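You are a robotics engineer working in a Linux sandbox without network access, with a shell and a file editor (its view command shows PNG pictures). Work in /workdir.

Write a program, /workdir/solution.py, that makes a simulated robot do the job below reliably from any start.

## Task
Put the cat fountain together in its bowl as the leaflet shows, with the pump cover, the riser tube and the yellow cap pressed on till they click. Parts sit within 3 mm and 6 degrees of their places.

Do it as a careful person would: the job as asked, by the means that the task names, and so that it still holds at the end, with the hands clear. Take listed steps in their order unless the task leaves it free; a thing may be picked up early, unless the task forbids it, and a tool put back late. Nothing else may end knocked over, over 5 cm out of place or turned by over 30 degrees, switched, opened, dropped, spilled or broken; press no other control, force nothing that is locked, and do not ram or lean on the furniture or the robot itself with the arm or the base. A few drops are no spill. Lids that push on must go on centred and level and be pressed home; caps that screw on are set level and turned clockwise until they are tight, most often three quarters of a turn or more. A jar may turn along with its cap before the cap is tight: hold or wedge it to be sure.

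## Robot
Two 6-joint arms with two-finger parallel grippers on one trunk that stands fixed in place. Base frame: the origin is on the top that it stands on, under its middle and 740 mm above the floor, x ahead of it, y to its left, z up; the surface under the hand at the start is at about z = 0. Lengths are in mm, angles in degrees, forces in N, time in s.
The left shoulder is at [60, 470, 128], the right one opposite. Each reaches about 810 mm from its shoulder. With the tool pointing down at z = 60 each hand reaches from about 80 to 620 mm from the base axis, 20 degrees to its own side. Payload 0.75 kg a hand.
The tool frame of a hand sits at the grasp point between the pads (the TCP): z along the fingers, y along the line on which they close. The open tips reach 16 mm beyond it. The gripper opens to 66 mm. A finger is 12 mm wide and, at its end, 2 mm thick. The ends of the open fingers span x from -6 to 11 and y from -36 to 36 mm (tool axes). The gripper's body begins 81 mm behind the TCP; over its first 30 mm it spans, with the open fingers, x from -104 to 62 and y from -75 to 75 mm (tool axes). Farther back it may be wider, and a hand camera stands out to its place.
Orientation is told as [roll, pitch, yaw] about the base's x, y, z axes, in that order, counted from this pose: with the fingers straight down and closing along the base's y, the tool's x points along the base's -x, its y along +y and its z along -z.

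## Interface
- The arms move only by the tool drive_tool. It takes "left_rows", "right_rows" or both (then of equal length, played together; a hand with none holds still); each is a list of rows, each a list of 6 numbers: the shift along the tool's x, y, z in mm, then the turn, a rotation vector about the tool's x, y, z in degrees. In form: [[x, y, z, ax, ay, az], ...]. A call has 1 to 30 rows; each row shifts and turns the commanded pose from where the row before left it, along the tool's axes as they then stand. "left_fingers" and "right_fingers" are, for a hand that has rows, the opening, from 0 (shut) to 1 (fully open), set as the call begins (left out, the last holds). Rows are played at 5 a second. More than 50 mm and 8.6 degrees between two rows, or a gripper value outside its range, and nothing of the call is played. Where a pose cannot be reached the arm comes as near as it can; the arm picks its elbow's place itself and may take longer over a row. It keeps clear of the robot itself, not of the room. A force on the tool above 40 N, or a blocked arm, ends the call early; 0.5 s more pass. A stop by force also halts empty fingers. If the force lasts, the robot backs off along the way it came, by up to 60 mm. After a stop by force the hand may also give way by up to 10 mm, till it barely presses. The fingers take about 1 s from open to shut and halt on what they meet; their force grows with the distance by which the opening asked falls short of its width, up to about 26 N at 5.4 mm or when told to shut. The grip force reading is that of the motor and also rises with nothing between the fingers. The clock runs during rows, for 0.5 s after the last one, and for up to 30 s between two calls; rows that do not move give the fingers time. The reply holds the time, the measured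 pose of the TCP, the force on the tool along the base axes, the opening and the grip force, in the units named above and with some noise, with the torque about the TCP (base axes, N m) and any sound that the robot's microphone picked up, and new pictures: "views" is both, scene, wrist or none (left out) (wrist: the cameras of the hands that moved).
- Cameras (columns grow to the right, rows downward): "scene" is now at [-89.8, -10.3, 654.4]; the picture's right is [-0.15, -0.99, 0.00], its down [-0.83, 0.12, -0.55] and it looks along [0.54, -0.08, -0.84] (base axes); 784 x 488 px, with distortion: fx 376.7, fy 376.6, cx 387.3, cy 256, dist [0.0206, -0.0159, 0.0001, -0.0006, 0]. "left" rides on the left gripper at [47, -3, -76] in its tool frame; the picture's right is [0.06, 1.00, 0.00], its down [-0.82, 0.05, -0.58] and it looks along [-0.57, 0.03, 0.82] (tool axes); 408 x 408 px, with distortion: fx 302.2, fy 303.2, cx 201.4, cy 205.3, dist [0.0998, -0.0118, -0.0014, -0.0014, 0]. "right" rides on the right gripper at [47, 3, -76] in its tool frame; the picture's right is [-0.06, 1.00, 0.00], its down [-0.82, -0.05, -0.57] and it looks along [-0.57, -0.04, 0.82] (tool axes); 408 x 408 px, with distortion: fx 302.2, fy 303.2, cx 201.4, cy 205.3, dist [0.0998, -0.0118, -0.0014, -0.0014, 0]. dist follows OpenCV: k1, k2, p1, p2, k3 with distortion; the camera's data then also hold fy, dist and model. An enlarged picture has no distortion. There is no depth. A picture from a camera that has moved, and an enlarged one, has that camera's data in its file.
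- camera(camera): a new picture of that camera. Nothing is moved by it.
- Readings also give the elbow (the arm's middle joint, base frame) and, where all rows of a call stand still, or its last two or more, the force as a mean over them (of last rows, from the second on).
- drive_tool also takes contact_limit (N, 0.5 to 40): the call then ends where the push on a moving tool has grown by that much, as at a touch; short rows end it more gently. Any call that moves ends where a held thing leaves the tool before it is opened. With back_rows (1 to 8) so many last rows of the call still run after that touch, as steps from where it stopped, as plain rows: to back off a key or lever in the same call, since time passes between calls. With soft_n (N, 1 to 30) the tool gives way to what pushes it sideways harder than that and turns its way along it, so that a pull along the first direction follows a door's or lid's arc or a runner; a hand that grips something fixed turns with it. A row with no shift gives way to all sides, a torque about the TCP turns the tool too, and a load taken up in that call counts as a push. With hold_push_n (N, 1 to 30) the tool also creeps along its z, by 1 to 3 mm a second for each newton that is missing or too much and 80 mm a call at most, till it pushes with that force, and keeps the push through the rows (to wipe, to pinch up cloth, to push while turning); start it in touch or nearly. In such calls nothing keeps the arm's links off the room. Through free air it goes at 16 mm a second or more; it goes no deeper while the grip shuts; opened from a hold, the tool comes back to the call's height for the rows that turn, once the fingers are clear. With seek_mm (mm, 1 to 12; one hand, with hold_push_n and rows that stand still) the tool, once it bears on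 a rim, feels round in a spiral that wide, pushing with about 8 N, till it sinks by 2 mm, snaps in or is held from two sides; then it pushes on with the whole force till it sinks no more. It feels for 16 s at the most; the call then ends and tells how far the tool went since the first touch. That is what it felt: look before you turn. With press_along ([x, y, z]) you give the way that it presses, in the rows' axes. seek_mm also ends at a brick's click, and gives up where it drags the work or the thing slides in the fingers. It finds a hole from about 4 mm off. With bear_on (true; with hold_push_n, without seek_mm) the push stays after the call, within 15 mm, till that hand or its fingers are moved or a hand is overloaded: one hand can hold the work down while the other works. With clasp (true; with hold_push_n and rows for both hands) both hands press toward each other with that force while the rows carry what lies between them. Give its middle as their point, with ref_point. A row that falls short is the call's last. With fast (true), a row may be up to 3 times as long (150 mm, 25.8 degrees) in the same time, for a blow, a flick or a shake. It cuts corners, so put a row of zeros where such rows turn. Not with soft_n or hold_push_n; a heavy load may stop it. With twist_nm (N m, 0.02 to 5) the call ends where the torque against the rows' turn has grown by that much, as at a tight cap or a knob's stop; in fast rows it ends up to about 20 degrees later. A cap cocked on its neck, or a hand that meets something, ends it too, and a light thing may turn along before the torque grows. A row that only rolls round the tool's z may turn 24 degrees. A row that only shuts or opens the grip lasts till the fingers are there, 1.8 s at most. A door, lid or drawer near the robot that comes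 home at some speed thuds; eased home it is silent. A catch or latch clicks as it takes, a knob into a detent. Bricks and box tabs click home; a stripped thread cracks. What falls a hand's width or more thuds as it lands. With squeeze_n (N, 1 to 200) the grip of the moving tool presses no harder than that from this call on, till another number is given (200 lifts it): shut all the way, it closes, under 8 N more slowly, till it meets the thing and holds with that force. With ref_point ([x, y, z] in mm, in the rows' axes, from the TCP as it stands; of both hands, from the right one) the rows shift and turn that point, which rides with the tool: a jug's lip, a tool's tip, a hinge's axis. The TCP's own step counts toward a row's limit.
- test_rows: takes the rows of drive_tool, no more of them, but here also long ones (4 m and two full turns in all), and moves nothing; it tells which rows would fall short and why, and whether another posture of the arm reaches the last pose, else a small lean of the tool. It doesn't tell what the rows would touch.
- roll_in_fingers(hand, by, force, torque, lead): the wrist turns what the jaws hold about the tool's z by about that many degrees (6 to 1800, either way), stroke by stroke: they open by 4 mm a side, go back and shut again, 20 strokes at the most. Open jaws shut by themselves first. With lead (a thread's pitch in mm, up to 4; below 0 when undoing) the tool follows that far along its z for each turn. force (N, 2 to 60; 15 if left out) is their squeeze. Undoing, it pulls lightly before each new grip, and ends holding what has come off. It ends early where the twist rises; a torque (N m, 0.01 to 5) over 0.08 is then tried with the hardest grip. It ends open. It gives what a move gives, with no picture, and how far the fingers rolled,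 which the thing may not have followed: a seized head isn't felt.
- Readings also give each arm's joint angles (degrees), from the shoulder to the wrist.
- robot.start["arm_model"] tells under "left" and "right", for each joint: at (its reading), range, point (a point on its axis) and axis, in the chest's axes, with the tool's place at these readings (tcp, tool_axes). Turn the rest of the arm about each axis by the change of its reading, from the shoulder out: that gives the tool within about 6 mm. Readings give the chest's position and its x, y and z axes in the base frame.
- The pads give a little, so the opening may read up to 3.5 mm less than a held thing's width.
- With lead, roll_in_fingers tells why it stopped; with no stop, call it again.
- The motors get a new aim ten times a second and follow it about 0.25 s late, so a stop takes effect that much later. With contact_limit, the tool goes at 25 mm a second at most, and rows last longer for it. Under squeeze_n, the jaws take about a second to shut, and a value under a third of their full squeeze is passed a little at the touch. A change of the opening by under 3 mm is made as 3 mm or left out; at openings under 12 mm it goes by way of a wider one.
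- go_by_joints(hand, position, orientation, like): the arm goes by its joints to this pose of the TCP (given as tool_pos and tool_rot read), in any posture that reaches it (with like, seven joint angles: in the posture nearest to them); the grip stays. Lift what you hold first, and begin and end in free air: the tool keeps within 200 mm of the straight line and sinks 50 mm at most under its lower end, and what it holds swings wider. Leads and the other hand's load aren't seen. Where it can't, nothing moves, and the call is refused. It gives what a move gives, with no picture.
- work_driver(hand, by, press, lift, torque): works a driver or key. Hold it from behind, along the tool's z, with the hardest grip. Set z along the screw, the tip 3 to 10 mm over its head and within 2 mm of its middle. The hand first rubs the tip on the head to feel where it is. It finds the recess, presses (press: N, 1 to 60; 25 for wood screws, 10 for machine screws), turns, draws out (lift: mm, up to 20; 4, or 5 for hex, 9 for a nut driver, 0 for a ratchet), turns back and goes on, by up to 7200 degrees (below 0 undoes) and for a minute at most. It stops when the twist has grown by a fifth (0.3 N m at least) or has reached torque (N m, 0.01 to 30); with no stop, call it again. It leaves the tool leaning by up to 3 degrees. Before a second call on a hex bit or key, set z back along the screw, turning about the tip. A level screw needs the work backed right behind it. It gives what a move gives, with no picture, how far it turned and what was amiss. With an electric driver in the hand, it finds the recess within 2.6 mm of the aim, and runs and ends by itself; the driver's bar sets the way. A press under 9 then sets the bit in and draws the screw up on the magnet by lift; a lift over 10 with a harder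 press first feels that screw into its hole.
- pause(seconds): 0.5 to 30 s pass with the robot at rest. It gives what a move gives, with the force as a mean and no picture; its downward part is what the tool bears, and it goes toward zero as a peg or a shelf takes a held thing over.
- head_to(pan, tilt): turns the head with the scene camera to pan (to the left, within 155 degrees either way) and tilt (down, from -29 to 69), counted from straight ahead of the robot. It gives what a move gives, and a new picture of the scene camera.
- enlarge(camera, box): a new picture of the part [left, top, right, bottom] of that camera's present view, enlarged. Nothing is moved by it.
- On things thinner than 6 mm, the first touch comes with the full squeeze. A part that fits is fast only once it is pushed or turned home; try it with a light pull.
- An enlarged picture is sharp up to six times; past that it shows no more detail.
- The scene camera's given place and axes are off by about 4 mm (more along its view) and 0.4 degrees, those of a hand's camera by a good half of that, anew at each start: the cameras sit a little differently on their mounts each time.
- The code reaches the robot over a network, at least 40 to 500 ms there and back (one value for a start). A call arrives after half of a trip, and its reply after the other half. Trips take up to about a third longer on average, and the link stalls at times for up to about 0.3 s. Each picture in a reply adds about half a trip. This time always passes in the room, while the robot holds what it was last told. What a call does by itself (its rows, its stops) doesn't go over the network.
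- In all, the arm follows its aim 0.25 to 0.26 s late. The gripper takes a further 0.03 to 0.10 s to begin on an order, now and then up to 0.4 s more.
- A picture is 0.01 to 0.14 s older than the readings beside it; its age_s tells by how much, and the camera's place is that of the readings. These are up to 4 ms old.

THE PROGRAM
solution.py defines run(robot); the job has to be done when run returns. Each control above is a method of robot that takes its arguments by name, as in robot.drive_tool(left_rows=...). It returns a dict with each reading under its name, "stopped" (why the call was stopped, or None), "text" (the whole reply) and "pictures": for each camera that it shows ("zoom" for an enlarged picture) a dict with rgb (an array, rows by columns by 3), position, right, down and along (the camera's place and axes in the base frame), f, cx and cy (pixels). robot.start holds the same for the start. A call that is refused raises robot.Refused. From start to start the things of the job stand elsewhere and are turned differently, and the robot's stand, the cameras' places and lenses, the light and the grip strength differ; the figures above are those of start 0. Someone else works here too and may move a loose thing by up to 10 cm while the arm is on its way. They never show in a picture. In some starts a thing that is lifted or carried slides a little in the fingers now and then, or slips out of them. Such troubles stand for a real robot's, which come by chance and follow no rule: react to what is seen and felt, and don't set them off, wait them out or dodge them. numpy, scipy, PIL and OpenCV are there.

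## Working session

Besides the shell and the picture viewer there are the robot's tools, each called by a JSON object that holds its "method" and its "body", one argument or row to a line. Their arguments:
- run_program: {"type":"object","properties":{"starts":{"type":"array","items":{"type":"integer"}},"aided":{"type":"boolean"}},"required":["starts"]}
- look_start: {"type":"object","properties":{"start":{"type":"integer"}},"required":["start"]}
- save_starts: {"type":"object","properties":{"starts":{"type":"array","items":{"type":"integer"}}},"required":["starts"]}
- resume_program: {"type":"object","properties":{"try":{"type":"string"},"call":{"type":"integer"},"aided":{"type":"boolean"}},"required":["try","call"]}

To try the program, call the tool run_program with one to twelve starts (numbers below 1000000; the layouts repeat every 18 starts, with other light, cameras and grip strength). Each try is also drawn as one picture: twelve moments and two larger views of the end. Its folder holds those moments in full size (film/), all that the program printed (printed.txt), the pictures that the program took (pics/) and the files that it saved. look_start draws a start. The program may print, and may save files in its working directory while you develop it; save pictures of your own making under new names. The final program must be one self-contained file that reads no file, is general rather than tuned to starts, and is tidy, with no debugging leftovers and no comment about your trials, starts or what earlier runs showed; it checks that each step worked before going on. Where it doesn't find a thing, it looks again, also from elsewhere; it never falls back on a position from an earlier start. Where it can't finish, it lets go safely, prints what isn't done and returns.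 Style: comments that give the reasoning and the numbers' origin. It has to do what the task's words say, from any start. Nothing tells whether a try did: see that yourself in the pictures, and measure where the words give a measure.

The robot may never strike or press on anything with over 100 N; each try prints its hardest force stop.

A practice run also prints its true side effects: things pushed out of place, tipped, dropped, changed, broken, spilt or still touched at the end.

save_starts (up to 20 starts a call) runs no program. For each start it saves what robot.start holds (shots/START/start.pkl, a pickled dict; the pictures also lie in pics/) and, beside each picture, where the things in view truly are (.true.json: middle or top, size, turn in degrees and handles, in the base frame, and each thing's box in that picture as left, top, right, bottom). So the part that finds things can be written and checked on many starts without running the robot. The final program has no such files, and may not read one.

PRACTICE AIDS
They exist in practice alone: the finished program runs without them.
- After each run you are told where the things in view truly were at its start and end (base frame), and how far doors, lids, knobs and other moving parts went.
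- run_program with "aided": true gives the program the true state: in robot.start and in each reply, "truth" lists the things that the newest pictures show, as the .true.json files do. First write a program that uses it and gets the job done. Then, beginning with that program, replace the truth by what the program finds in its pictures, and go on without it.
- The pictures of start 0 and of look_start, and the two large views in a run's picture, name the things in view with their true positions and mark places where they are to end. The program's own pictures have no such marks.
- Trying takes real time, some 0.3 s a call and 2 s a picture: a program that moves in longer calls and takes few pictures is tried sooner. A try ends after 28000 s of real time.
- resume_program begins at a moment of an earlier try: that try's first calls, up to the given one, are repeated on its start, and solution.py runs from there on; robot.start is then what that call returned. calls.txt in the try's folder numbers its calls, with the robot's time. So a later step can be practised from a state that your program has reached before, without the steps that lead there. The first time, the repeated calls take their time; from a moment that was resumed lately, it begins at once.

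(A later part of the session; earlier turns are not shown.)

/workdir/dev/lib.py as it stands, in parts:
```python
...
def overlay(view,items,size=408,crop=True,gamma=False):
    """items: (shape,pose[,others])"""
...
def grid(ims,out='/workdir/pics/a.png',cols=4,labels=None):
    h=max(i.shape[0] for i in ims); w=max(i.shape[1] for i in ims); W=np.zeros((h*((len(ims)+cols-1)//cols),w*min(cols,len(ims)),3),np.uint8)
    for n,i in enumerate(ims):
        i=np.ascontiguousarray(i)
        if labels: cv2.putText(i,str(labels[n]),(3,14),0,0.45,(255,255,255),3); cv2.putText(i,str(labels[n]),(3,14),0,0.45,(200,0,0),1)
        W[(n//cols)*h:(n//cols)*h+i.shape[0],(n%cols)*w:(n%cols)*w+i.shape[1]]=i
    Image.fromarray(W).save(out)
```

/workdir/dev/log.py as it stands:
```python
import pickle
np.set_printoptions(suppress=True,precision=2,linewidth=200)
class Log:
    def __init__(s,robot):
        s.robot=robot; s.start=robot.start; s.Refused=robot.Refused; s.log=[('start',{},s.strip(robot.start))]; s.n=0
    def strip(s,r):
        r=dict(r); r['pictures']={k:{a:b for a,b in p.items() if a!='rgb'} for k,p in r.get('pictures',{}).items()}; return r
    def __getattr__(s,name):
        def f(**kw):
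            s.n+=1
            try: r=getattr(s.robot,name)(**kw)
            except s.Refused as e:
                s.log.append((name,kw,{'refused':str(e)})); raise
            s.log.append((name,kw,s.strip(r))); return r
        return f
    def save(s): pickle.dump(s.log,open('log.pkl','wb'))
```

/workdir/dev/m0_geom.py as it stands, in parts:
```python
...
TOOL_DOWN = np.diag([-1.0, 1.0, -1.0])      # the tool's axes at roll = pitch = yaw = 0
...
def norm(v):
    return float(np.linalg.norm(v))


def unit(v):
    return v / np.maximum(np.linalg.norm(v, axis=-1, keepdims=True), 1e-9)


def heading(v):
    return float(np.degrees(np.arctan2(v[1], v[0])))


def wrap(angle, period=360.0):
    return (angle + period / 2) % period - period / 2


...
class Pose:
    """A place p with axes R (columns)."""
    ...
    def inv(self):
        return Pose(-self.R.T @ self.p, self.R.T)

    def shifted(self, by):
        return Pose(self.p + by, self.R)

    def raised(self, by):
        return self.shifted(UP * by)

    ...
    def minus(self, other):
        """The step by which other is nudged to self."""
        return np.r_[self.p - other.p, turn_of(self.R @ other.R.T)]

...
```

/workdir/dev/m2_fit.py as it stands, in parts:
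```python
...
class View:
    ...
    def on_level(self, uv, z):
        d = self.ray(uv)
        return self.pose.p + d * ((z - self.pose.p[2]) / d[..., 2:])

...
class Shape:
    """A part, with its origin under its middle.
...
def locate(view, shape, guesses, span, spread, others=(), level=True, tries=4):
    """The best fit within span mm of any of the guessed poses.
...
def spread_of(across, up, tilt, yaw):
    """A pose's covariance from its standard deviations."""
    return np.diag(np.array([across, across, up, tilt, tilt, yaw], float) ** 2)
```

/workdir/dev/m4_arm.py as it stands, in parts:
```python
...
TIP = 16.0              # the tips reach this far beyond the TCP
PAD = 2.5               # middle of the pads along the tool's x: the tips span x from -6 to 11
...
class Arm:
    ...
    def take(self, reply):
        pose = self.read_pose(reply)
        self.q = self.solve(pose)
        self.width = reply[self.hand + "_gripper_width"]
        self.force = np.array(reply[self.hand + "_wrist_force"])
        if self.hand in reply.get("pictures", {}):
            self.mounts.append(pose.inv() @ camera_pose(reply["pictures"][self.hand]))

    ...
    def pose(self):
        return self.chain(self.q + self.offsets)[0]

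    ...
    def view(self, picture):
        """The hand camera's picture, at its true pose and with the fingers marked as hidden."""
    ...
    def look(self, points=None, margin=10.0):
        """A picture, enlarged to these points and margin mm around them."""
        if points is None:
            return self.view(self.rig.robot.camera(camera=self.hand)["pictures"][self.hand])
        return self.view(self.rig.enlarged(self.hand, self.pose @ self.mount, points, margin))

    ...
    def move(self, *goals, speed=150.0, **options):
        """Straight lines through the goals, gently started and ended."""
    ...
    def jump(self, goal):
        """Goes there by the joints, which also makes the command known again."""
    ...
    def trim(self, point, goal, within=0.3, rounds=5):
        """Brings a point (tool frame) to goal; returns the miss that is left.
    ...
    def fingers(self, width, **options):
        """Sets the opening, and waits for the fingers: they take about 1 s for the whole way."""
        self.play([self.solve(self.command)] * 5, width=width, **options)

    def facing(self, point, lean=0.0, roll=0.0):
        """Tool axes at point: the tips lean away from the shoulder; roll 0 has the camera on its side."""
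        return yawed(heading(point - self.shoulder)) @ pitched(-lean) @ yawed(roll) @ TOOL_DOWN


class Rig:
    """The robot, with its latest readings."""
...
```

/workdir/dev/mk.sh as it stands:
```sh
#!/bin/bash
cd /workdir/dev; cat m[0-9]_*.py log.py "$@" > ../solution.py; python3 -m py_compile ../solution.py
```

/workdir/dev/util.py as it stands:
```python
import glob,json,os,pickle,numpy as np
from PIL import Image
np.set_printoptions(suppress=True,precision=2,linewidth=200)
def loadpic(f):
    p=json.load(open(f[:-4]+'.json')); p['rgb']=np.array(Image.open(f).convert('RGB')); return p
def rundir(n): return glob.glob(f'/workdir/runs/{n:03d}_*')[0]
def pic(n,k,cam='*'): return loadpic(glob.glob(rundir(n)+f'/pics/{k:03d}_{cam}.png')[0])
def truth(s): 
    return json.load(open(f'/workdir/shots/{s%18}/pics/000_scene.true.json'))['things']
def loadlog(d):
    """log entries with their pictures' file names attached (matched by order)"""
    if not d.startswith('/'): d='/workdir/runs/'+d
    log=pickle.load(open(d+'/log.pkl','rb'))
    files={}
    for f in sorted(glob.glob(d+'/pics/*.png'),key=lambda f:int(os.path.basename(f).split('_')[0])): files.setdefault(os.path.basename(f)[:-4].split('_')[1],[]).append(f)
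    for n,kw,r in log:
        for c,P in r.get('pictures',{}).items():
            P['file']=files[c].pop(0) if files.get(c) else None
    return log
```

{"method": "run_program", "body": {
  "starts": [0],
  "aided": true
}}

```text
start 0: the program ran to its end; ended at 223 s after 111 calls; force stops 0; side effects: none; picture: runs/009_start0/film.png
truly, at the start (base frame, mm): fountain bowl middle [368.0, -74.0, 36.0], turned -87.0 degrees; fountain pump middle [241.0, -288.0, 11.0], turned -16.0 degrees; impeller middle [191.0, -210.0, 11.0], turned 10.0 degrees; foam sleeve middle [184.0, -106.0, 13.0], turned -62.0 degrees; filter carrier middle [437.0, 135.0, 11.0], turned 111.0 degrees; filter cartridge middle [481.0, -553.0, 10.0], turned 11.0 degrees; filter cartridge middle [372.0, 339.0, 10.0], turned -84.0 degrees; drinking dish middle [426.0, -290.0, 11.0], turned -99.0 degrees; fountain flower middle [261.0, -509.0, 9.0], turned -154.0 degrees; pump cover middle [277.0, -393.0, 12.0], turned 56.0 degrees; riser tube middle [271.0, 227.0, 50.0], turned -82.0 degrees; bubbler cap middle [227.0, 34.0, 8.0], turned 86.0 degrees; drying holder middle [275.0, 202.0, 14.0], turned -82.0 degrees; leaflet middle [672.0, -25.0, 133.0], turned -94.0 degrees
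truly, at the end (base frame, mm): fountain bowl middle [368.0, -74.0, 36.0], turned -87.0 degrees; fountain pump middle [241.0, -288.0, 11.0], turned -16.0 degrees; impeller middle [191.0, -210.0, 11.0], turned 10.0 degrees; foam sleeve middle [184.0, -106.0, 13.0], turned -62.0 degrees; filter carrier middle [437.0, 135.0, 11.0], turned 111.0 degrees; filter cartridge middle [481.0, -553.0, 10.0], turned 11.0 degrees; filter cartridge middle [372.0, 339.0, 10.0], turned -84.0 degrees; drinking dish middle [426.0, -290.0, 11.0], turned -99.0 degrees; fountain flower middle [261.0, -509.0, 9.0], turned -154.0 degrees; pump cover middle [277.0, -393.0, 12.0], turned 56.0 degrees; riser tube middle [271.0, 227.0, 50.0], turned -82.0 degrees; bubbler cap middle [227.0, 34.0, 8.0], turned 86.0 degrees; drying holder middle [275.0, 202.0, 14.0], turned -82.0 degrees; leaflet middle [672.0, -25.0, 133.0], turned -94.0 degrees
right (5, 0, 0, 230) 0.82 341 [ 2.9 10.6  2.2] 3.3
right (20, 10, 25, 190) 0.75 347 [1.1 0.6 0.8] 0.3
right (0, 10, 70, 210) 0.86 331 [0.5 0.5 0.7] 0.1
right (-8, 0, 30, 170) 0.84 428 [-0.4 -0.3 -0. ] 0.2
right (22, -8, 0, 260) 0.7 324 [ 0.9 -0.2 -0.5] 0.1
right (0, -10, -70, 210) 0.75 379 [ 0.2 -0.6 -0. ] 0.4
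right (18, -10, -35, 180) 0.75 428 [ 0.2  0.  -0.1] 0.2
right (-8, 0, 0, 180) 0.84 467 [ 0.3  0.4 -0.2] 0.2
left (5, 0, 0, 230) 0.77 331 [15.4  2.6 -2. ] 2.1
left (20, 10, 25, 190) 0.69 367 [-3.  -2.5  0.2] 1.1
left (0, 10, 70, 210) 0.67 333 [-0.9  0.2 -0.1] 0.2
left (-8, 0, 30, 170) 0.77 388 [ 0.2 -1.   0.3] 0.2
left (22, -8, 0, 260) 0.72 332 [ 0.3 -0.9  0.2] 0.1
left (0, -10, -70, 210) 0.79 366 [-0.5  0.1 -0.2] 0.2
left (18, -10, -35, 180) 0.78 422 [ 0.   0.5 -0.1] 0.1
left (-8, 0, 0, 180) 0.78 432 [-0.1  0.6  0.2] 0.1
[367.01 -76.24  -0.5 ] [0.46 0.41 0.16 0.27 0.23 0.21 0.13 0.29 0.19 0.2  0.25 0.77 0.56 0.33 0.29 0.39] [(array([-1.67, -0.1 , -0.01,  2.22,  2.31, -0.69]), array([-0.3 , -0.7 , -0.18, -0.49, -0.25,  0.01])), (array([-0.71, -0.12, -0.01,  2.42,  0.11, -3.13]), array([-0.48, -0.75, -0.97, -0.01,  0.14,  0.04]))]
true [368. -74.   0.]
move [ 1.22 -1.18 -0.8  -0.05 -0.21 -0.09] trim [-0.37  0.05  0.7 ] 5 | down6 [-0.09 -0.46 -1.15] | [ 0.02 -0.07 -0.27] 3
move [-0.89 -0.9  -1.05  0.05  0.09 -0.08] trim [0.15 0.43 0.03] 5 | down6 [-0.35  0.86 -0.13] | [-0.36  0.65  0.07] 6
move [-0.73 -0.64  0.37  0.13 -0.13 -0.17] trim [-0.1   0.19 -0.42] 4 | down6 [ 0.3   0.28 -0.92] | [-0.12 -0.   -0.69] 2
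move [ 0.07 -0.98 -0.4  -0.16 -0.04 -0.15] trim [-0.24 -0.42  0.94] 5 | down6 [ 0.32  0.96 -0.77] | [-0.21  0.39 -0.83] 6
move [-0.18 -1.64 -0.46 -0.1   0.06 -0.22] trim [0.   0.05 1.01] 5 | down6 [-0.61  0.18 -2.38] | [-0.73 -0.12 -0.2 ] 6
move [-1.14 -1.87  0.37 -0.14  0.   -0.07] trim [ 0.96  0.28 -0.69] 5 | down6 [-0.68  0.06 -0.37] | [-0.18  0.14 -0.38] 2
move [ 0.56 -1.69 -0.54 -0.13  0.01  0.08] trim [-0.97 -1.11  0.39] 5 | down6 [ 0.3   0.66 -1.23] | [-0.34 -0.11 -0.19] 6
move [-0.64 -1.09 -0.55 -0.23  0.05 -0.14] trim [0.09 0.1  0.59] 3 | down6 [ 0.53  1.09 -1.09] | [ 0.56 -0.    0.74] 6
jump [-0.01 -0.02  0.03  0.   -0.01 -0.01]
```

View /workdir/start0/pics/000_scene.png

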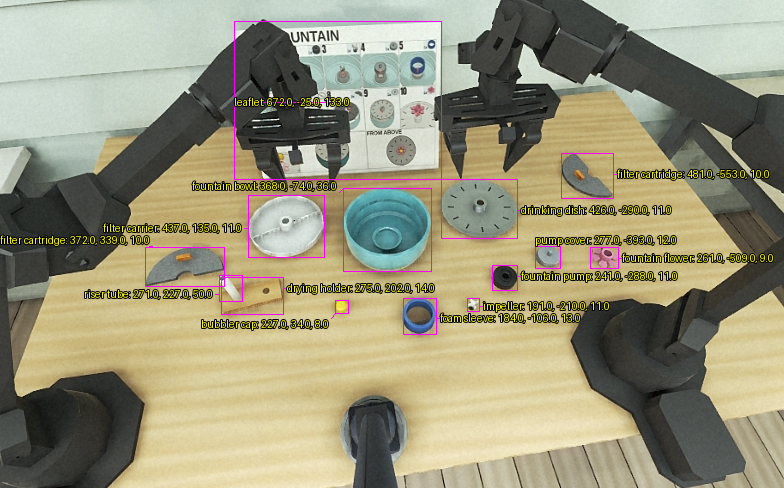

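```bash
cd /workdir/dev; cat > t.py <<'E'
from lib import *
ims=[pic(5,k)['rgb'] for k in (15,20,35,40,45,50,55,62,67,77,82,25)]
grid(ims,labels=(15,20,35,40,45,50,55,62,67,77,82,25))
E
python3 t.py
```

```text
(no output)
```

View /workdir/pics/a.png

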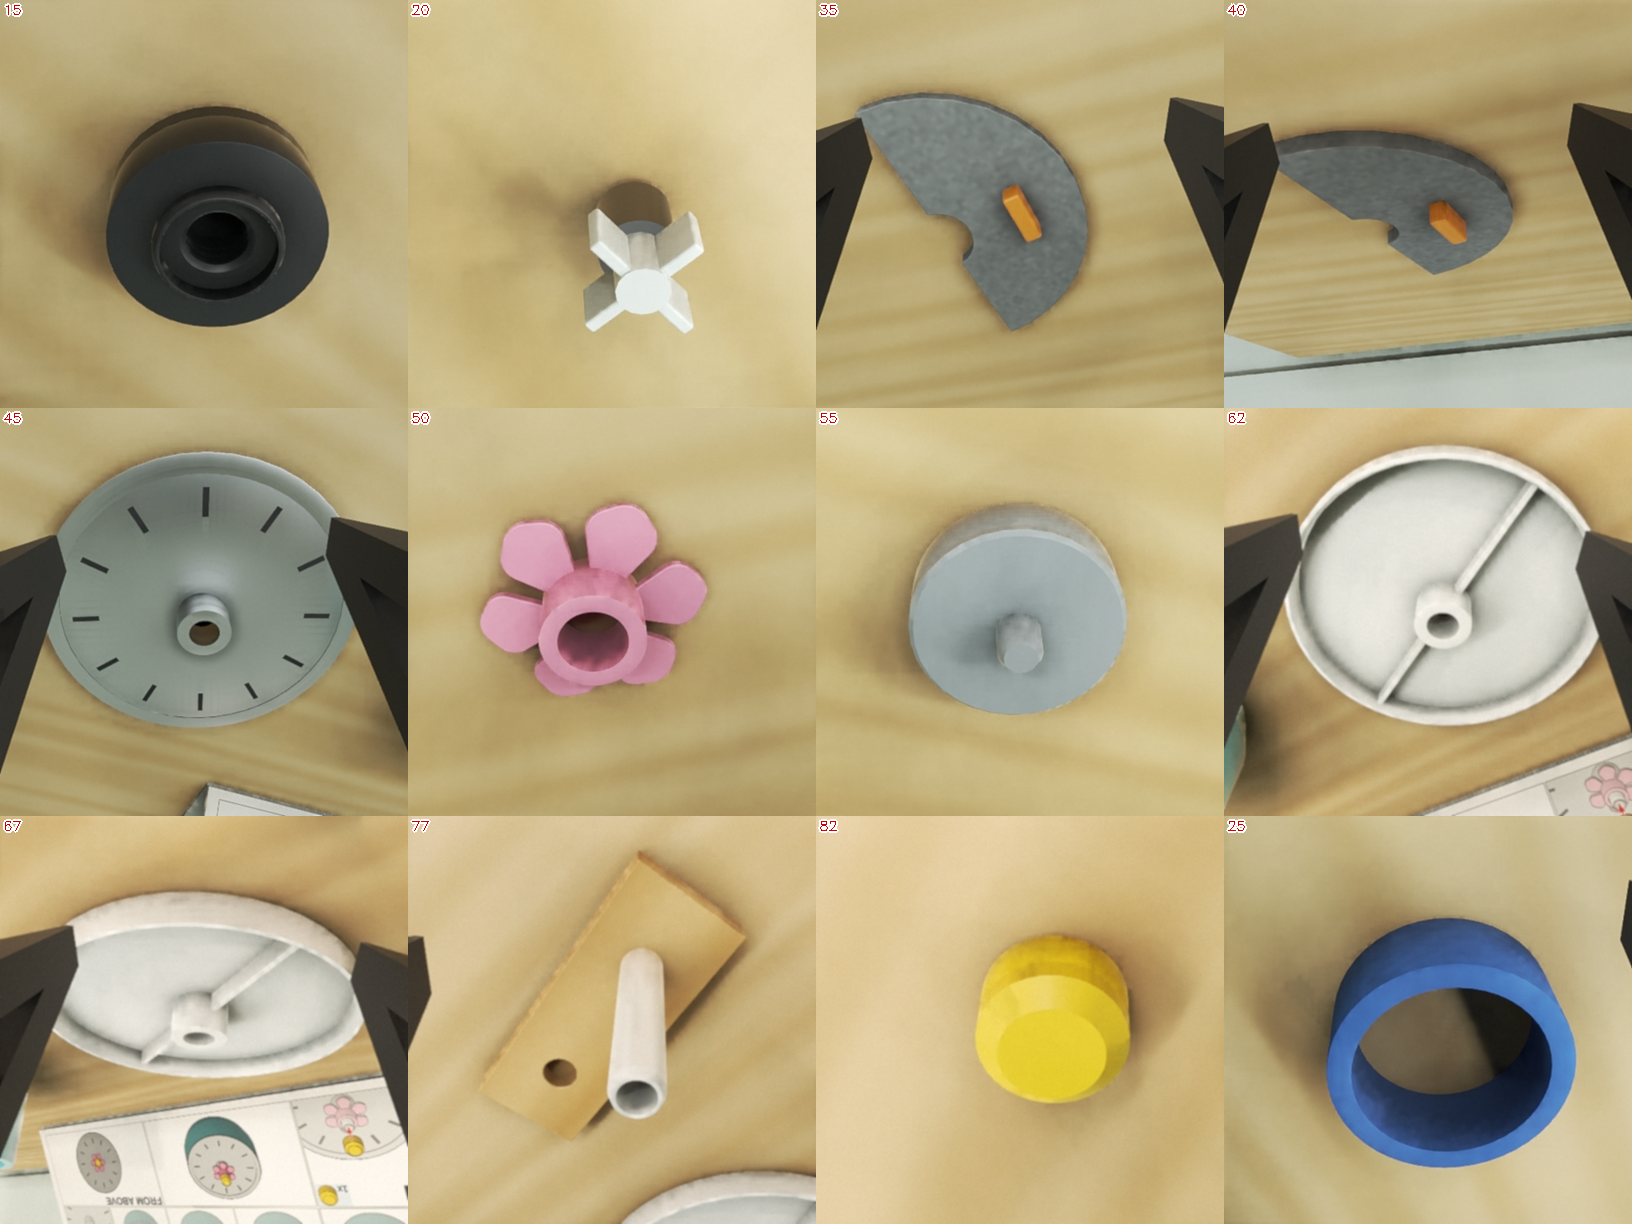

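```bash
cd /workdir/dev; cat >> lib.py <<'E'
class FakeRobot:
    def __init__(s,start): s.start=start
def rig_of(log,cal=None):
    st=dict(log[0][2]); st['pictures']={c:loadpic(p['file']) for c,p in st['pictures'].items()}
    rig=Rig(FakeRobot(st))
    for n,kw,r in log[1:]:
        if 'left_tool_pos' in r and any(h in r['pictures'] for h in ('left','right')):
            for a in rig.arms: a.take(r)
    if cal is not None:
        for a,(o,m) in zip(rig.arms,cal): a.offsets=np.array(o); a.mount_error=np.array(m); a.calibrated=True
    return rig
CAL0=[([-1.67,-0.1,-0.01,2.22,2.31,-0.69],[-0.3,-0.7,-0.18,-0.49,-0.25,0.01]),([-0.71,-0.12,-0.01,2.42,0.11,-3.13],[-0.48,-0.75,-0.6,-0.01,0.14,0.04])]
E
cat > t.py <<'E'
from lib import *
log=loadlog('009_start0'); rig=rig_of(log,CAL0); R,L=rig.arms
v=R.view(pic(5,20)); P=v.on_level(np.array([[590,328],[690,328],[598,237],[700,245],[643,291]])-[408,0],22); print('imp',P,heading(P[1]-P[2]),heading(P[0]-P[3]))
v=L.view(pic(5,62)); P=v.on_level(np.array([[1533,486],[1381,700]])-[1224,408],12); print('rib',P,heading(P[1]-P[0]),v.on_level(np.array([1443,624])-[1224,408],22))
v=R.view(pic(5,35)); P=v.on_level(np.array([[1009,191],[1034,238]])-[816,0],19); print('tab',P,P.mean(0),heading(P[1]-P[0]),v.on_level(np.array([[858,113],[1013,330],[926,213],[963,262]])-[816,0],9))
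v=R.view(pic(5,50)); print('flower',v.on_level(np.array([[592,641]])-[408,408],18))
v=R.view(pic(5,55)); print('cover',v.on_level(np.array([[1020,656]])-[816,408],24))
v=R.view(pic(5,45)); print('dish',v.on_level(np.array([[204,632]])-[0,408],22))
v=R.view(pic(5,15)); print('pump',v.on_level(np.array([[217,235]])-[0,0],19))
v=L.view(pic(5,77)); print('riser',v.on_level(np.array([[637,1095]])-[408,816],88))
v=L.view(pic(5,82)); print('cap',v.on_level(np.array([[1052,1054]])-[816,816],16))
v=R.view(pic(5,25)); print('sleeve',v.on_level(np.array([[1451,1067]])-[1224,816],26))
E
python3 t.py
```

```text
imp [[ 197.58 -208.12   22.  ]
 [ 185.51 -199.88   22.  ]
 [ 188.15 -220.84   22.  ]
 [ 177.13 -211.79   22.  ]
 [ 187.76 -209.49   22.  ]] 97.20158393533191 10.170572043578868
rib [[409.43 202.76  12.  ]
 [461.21  65.12  12.  ]] -69.3831920578803 [435.61 133.64  22.  ]
tab [[ 455.87 -553.12   19.  ]
 [ 483.89 -549.12   19.  ]] [ 469.88 -551.12   19.  ] 8.135114977954256 [[ 407.1  -603.56    9.  ]
 [ 550.64 -578.32    9.  ]
 [ 461.34 -595.47    9.  ]
 [ 494.78 -588.79    9.  ]]
flower [[ 252.83 -509.65   18.  ]]
cover [[ 270.65 -393.99   24.  ]]
dish [[ 421.42 -294.08   22.  ]]
pump [[ 234.18 -290.55   19.  ]]
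riser [[270.07 225.53  88.  ]]
cap [[226.33  32.45  16.  ]]
sleeve [[ 181.22 -108.61   26.  ]]
```

```bash
cd /workdir/dev; cat > m3_parts.py <<'E'
BOWL=Shape([(0,0),(74,0),(78,3),(86,72),(80,72),(79,50),(73,50),(72,14),(66,8),(31,8),(31,15),(26,15),(24,12),(24,8),(0,8)],circles=[(86,72),(80,72),(72,14),(66,8),(31,15),(26,15)])
PUMP=Shape([(0,0),(23,0),(23,19),(13.3,19),(13.3,22),(11.5,22),(11.5,19),(7.6,19),(6.5,18),(6.5,6),(0,6)],circles=[(23,0),(23,19),(13.3,22),(11.5,22)],sides=[((23,0),(23,19))])
COVER=Shape([(0,0),(23,0),(23,13),(22,14),(5,14),(5,21),(3.4,24),(0,24)],circles=[(23,0),(23,13),(22,14),(3.4,24)],sides=[((23,0),(23,13))])
SLEEVE=Shape([(25,0),(29.5,0),(29.5,26),(23.75,26),(23.75,2)],circles=[(29.5,0),(29.5,26),(23.75,26),(23.75,2)],sides=[((29.5,0),(29.5,26))])
CAP=Shape([(0,0),(11.5,0),(11.5,12.5),(8,16),(0,16)],circles=[(11.5,0),(11.5,12.5),(8,16)],sides=[((11.5,0),(11.5,12.5))])
E
cat > t.py <<'E'
from lib import *
log=loadlog('009_start0'); rig=rig_of(log,CAL0); R,L=rig.arms
T={t['name']:np.array(t['centre'])*[1,1,0] for t in truth(0)}
ims=[]
for arm,k,sh,nm in ((R,6,BOWL,'fountain bowl'),(R,11,BOWL,'fountain bowl'),(R,15,PUMP,'fountain pump'),(R,25,SLEEVE,'foam sleeve'),(R,30,SLEEVE,'foam sleeve'),(R,55,COVER,'pump cover'),(L,82,CAP,'bubbler cap'),(L,87,CAP,'bubbler cap')):
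    v=arm.view(pic(5,k)); g=Pose(T[nm]); al=unit(g.p-v.pose.p)
    f=locate(v,sh,[g.shifted(al*d) for d in (-10,-5,0,5,10)],15,spread_of(10,10,3,.1),level=False)
    print(nm,v.joints,'err',f.pose.p-g.p,'tilt',np.degrees(f.pose.R[:2,2]),round(f.share,2),'sd',np.sqrt(np.diag(f.spread))[:5],'dist',norm(g.p-v.pose.p).__round__())
    ims.append(overlay(v,[(sh,f.pose)]))
grid(ims)
E
python3 t.py
```

```text
fountain bowl [51.92 15.3  87.11  0.05 77.96  0.17] err [-1.14 -2.06 -0.62] tilt [ 0.04 -0.06] 0.85 sd [0.06 0.07 0.09 0.05 0.06] dist 249
fountain bowl [ 52.22  -5.87 124.87   0.29  31.68  -0.28] err [-0.81 -3.06 -0.41] tilt [-0.05  0.03] 0.74 sd [0.15 0.14 0.1  0.04 0.04] dist 250
fountain pump [ 45.34 -16.76 140.77  -0.08  56.43   0.08] err [-4.72 -0.53 -1.88] tilt [-0.63 -0.45] 0.48 sd [0.07 0.07 0.09 0.14 0.13] dist 169
foam sleeve [ 70.81   5.81 114.75   0.12  60.11  -0.3 ] err [-1.66  0.62 -1.13] tilt [0.   0.01] 0.92 sd [0.03 0.05 0.06 0.05 0.06] dist 172
foam sleeve [ 71.3  -11.57 141.59  -0.39  20.6    0.65] err [-0.53 -0.05 -1.6 ] tilt [-0.09  0.18] 0.89 sd [0.03 0.07 0.04 0.04 0.05] dist 179
pump cover [ 19.37 -22.67 145.14  -0.12  57.85   0.16] err [-6.11 -0.8   0.59] tilt [-0.09 -0.17] 0.73 sd [0.06 0.03 0.08 0.12 0.1 ] dist 171
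bubbler cap [68.86 20.06 95.3   0.06 65.31 -0.18] err [-0.56 -2.18 -0.65] tilt [0.03 0.03] 0.77 sd [0.04 0.1  0.12 0.15 0.13] dist 162
bubbler cap [ 68.98   3.9  126.    -0.38  20.68   0.45] err [-0.7  -1.66 -0.72] tilt [-0.02 -0.19] 0.7 sd [0.07 0.17 0.1  0.14 0.11] dist 170
```

View /workdir/pics/a.png

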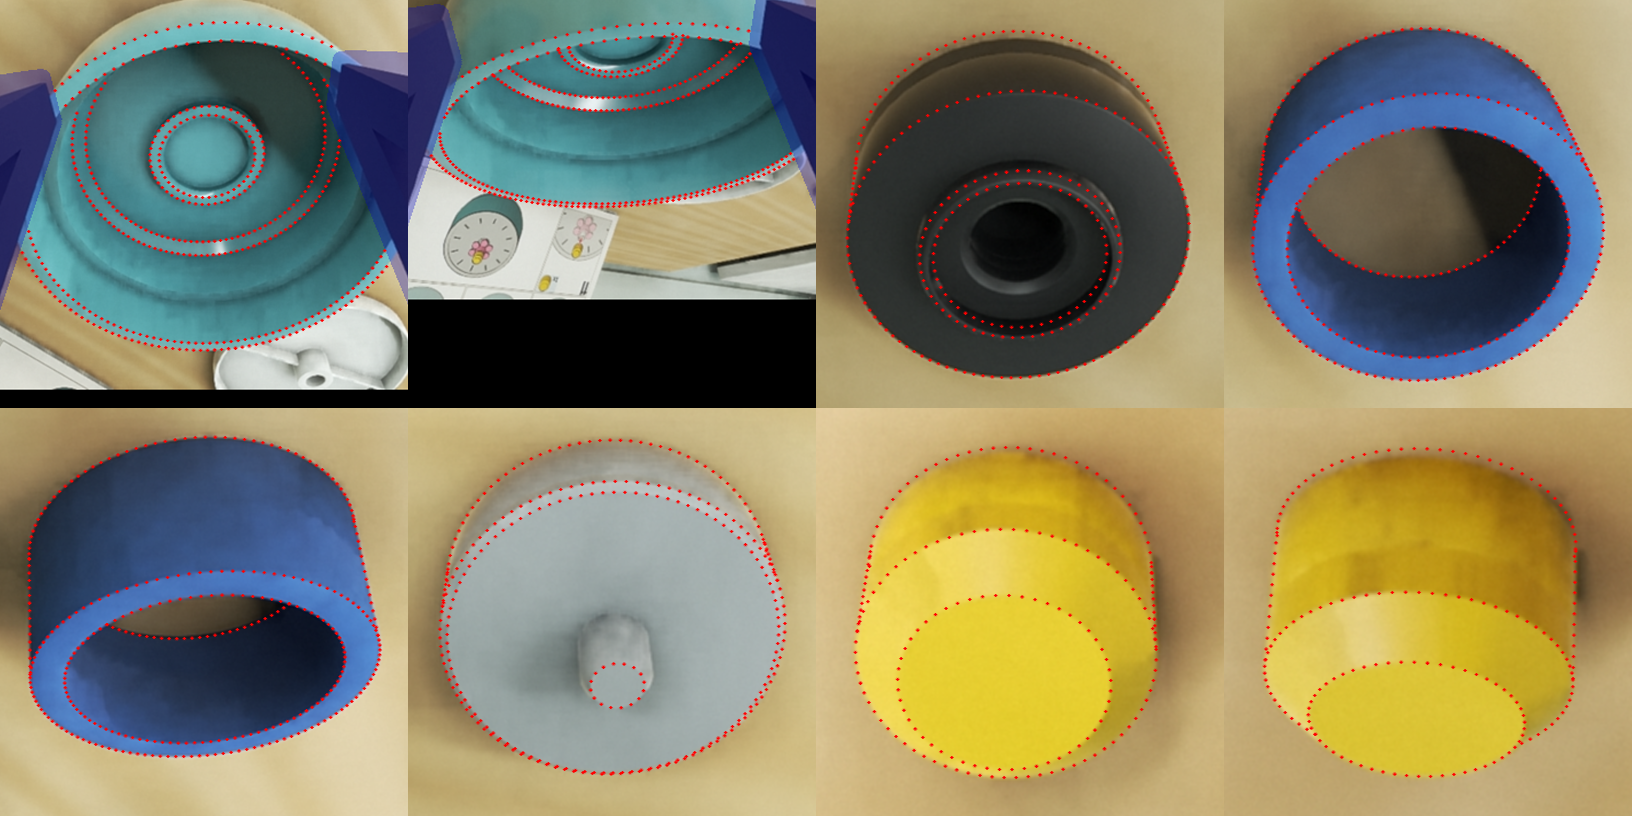

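```bash
cd /workdir/dev; cat > e6.py <<'E'
CAL0=[([-1.67,-0.1,-0.01,2.22,2.31,-0.69],[-0.3,-0.7,-0.18,-0.49,-0.25,0.01]),([-0.71,-0.12,-0.01,2.42,0.11,-3.13],[-0.48,-0.75,-0.6,-0.01,0.14,0.04])]
def run(robot):
    robot=Log(robot)
    try:
        rig=Rig(robot); R,L=rig.arms
        for a,(o,m) in zip(rig.arms,CAL0): a.offsets=np.array(o); a.mount_error=np.array(m); a.calibrated=True
        park=lambda a:Pose(a.shoulder+[240,0,110],TOOL_DOWN)
        for a in rig.arms: a.jump(park(a))
        # name, arm, xy, tips z, closing heading, opening, squeeze, radius, mid height
        items=[('pump',R,(236.3,-288.5),9,None,64,200,23,11),('imp',R,(188.5,-209.5),14,10,40,200,11,11),('cover',R,(270.9,-393.8),4,None,64,200,23,12),
               ('flower',R,(254,-509.7),8,None,45,200,28,9),('dish',R,(423,-293),12,None,45,200,85,11),('cart',R,(472,-551),11,100,35,200,80,8),('sleeve',R,(182.3,-105.4),12,None,66,6,30,13),
               ('carrier',L,(435.6,133.6),11,21,45,200,80,11),('riser',L,(270.1,225.5),68,None,40,200,38,50),('cap',L,(226.4,32),6,None,45,200,12,8)]
        for name,a,xy,tz,hd,op,sq,rad,mid in items:
            o=L if a is R else R
            p=np.array([*xy,tz+TIP]); roll=0 if hd is None else wrap(hd-90-heading(p-a.shoulder),180)
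            ax=a.facing(p,0,roll); g=Pose(p-ax[:,0]*PAD,ax)
            a.move(g.raised(130),width=op,speed=200); a.move(g.raised(20),speed=100); a.trim(np.zeros(3),g.raised(20).p,within=.6,rounds=3)
            a.move(g,speed=40); e=a.pose.minus(g)
            r=a.fingers(0,squeeze_n=sq); a.fingers(0); w=a.width; held=a.pose.inv()([*xy,mid])
            a.move(g.raised(40),speed=60); a.move(g.raised(130),views='wrist'); n0=robot.n; a.look([a.pose(held)],rad+6)
            M=np.array([230,0,300.])
            for lean,roll2 in ((0,0),(0,60),(62,0)):
                a.move(Pose(M,a.facing(M,lean,roll2)),speed=200)
                c=a.pose(held); ax=o.facing(c,55); cam=Pose(R=ax)@o.mount
                vp=Pose(c-cam.p-cam.R[:,2]*250,ax)
                if lean==0 and roll2==0: o.move(vp,speed=200)
                o.look([c],rad+8)
                if rad>60: o.look([c],30)
            print(name,'err',e,'width',w,a.width,'force',rig.reply[a.hand+'_gripper_force'],'calls',n0,robot.n)
            o.move(park(o),speed=200)
            a.move(g.raised(130),speed=200); a.move(g.raised(30),speed=100); a.trim(np.zeros(3),g.raised(30).p,within=.6,rounds=3); a.move(g.raised(1),speed=30); a.fingers(op); a.move(g.raised(130))
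            if name=='sleeve': a.move(park(a))
    finally: robot.save()
E
./mk.sh e6.py
```

```text
(no output)
```

{"method": "run_program", "body": {
  "starts": [0],
  "aided": true
}}

```text
start 0: the program ran to its end; ended at 623 s after 253 calls; force stops 0; side effects: none; picture: runs/010_start0/film.png
truly, at the start (base frame, mm): fountain bowl middle [368.0, -74.0, 36.0], turned -87.0 degrees; fountain pump middle [241.0, -288.0, 11.0], turned -16.0 degrees; impeller middle [191.0, -210.0, 11.0], turned 10.0 degrees; foam sleeve middle [184.0, -106.0, 13.0], turned -62.0 degrees; filter carrier middle [437.0, 135.0, 11.0], turned 111.0 degrees; filter cartridge middle [481.0, -553.0, 10.0], turned 11.0 degrees; filter cartridge middle [372.0, 339.0, 10.0], turned -84.0 degrees; drinking dish middle [426.0, -290.0, 11.0], turned -99.0 degrees; fountain flower middle [261.0, -509.0, 9.0], turned -154.0 degrees; pump cover middle [277.0, -393.0, 12.0], turned 56.0 degrees; riser tube middle [271.0, 227.0, 50.0], turned -82.0 degrees; bubbler cap middle [227.0, 34.0, 8.0], turned 86.0 degrees; drying holder middle [275.0, 202.0, 14.0], turned -82.0 degrees; leaflet middle [672.0, -25.0, 133.0], turned -94.0 degrees
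truly, at the end (base frame, mm): fountain bowl middle [368.0, -74.0, 36.0], turned -87.0 degrees; fountain pump middle [240.0, -290.0, 11.0], turned -17.0 degrees; impeller middle [192.0, -210.0, 11.0], turned 10.0 degrees; foam sleeve middle [185.0, -106.0, 13.0], turned -63.0 degrees; filter carrier middle [435.0, 136.0, 11.0], turned 111.0 degrees; filter cartridge middle [482.0, -551.0, 10.0], turned 11.0 degrees; filter cartridge middle [372.0, 339.0, 10.0], turned -84.0 degrees; drinking dish middle [427.0, -290.0, 11.0], turned -99.0 degrees; fountain flower middle [261.0, -508.0, 9.0], turned -146.0 degrees; pump cover middle [279.0, -392.0, 12.0], turned 58.0 degrees; riser tube middle [270.0, 228.0, 50.0], turned -77.0 degrees; bubbler cap middle [227.0, 32.0, 8.0], turned 89.0 degrees; drying holder middle [274.0, 203.0, 14.0], turned -81.0 degrees; leaflet middle [672.0, -25.0, 133.0], turned -94.0 degrees
pump err [ 0.19  0.55 -0.22 -0.    0.13  0.2 ] width 45.0 45.0 force 26.4 calls 12 20
imp err [ 0.16  0.07 -0.26 -0.02  0.13  0.11] width 19.9 19.9 force 25.7 calls 34 42
cover err [ 0.43 -0.81 -0.   -0.17 -0.06 -0.2 ] width 44.9 44.6 force 25.1 calls 56 64
flower err [ 1.3  -0.41  0.25 -0.07 -0.08 -0.33] width 22.8 22.4 force 26.1 calls 80 88
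dish err [ 0.4   0.23  0.77  0.02 -0.21 -0.07] width 27.2 27.2 force 26.2 calls 103 114
cart err [ 0.24  0.07  0.53  0.03 -0.01  0.09] width 6.9 6.9 force 26.4 calls 131 142
sleeve err [ 1.82  2.21 -0.05  0.19 -0.06  0.02] width 46.5 45.1 force 4.3 calls 161 169
carrier err [ 0.66  0.42 -1.07  0.11 -0.12 -0.06] width 27.2 27.2 force 25.7 calls 187 198
riser err [-0.42  0.21 -0.62 -0.03 -0.15 -0.02] width 13.3 13.1 force 26.1 calls 214 222
cap err [ 0.68 -0.53  0.68 -0.28 -0.17 -0.12] width 21.8 21.8 force 26.5 calls 239 247
```

```bash
cd /workdir/dev; cat > t.py <<'E'
from lib import *
log=loadlog('010_start0')
Z=[(k,r['pictures']['zoom']['file']) for k,(n,kw,r) in enumerate(log) if 'zoom' in r.get('pictures',{})]
print([k for k,f in Z])
ims=[loadpic(f)['rgb'] for k,f in Z]
grid(ims[:16],labels=[k for k,f in Z][:16])
grid(ims[16:34],out='/workdir/pics/b.png',labels=[k for k,f in Z][16:34],cols=5)
grid(ims[34:],out='/workdir/pics/c.png',labels=[k for k,f in Z][34:],cols=4)
E
python3 t.py
```

```text
[13, 16, 18, 20, 35, 38, 40, 42, 57, 60, 62, 64, 81, 84, 86, 88, 104, 107, 108, 110, 111, 113, 114, 132, 135, 136, 138, 139, 141, 142, 162, 165, 167, 169, 188, 191, 192, 194, 195, 197, 198, 215, 218, 220, 222, 240, 243, 245, 247]
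```

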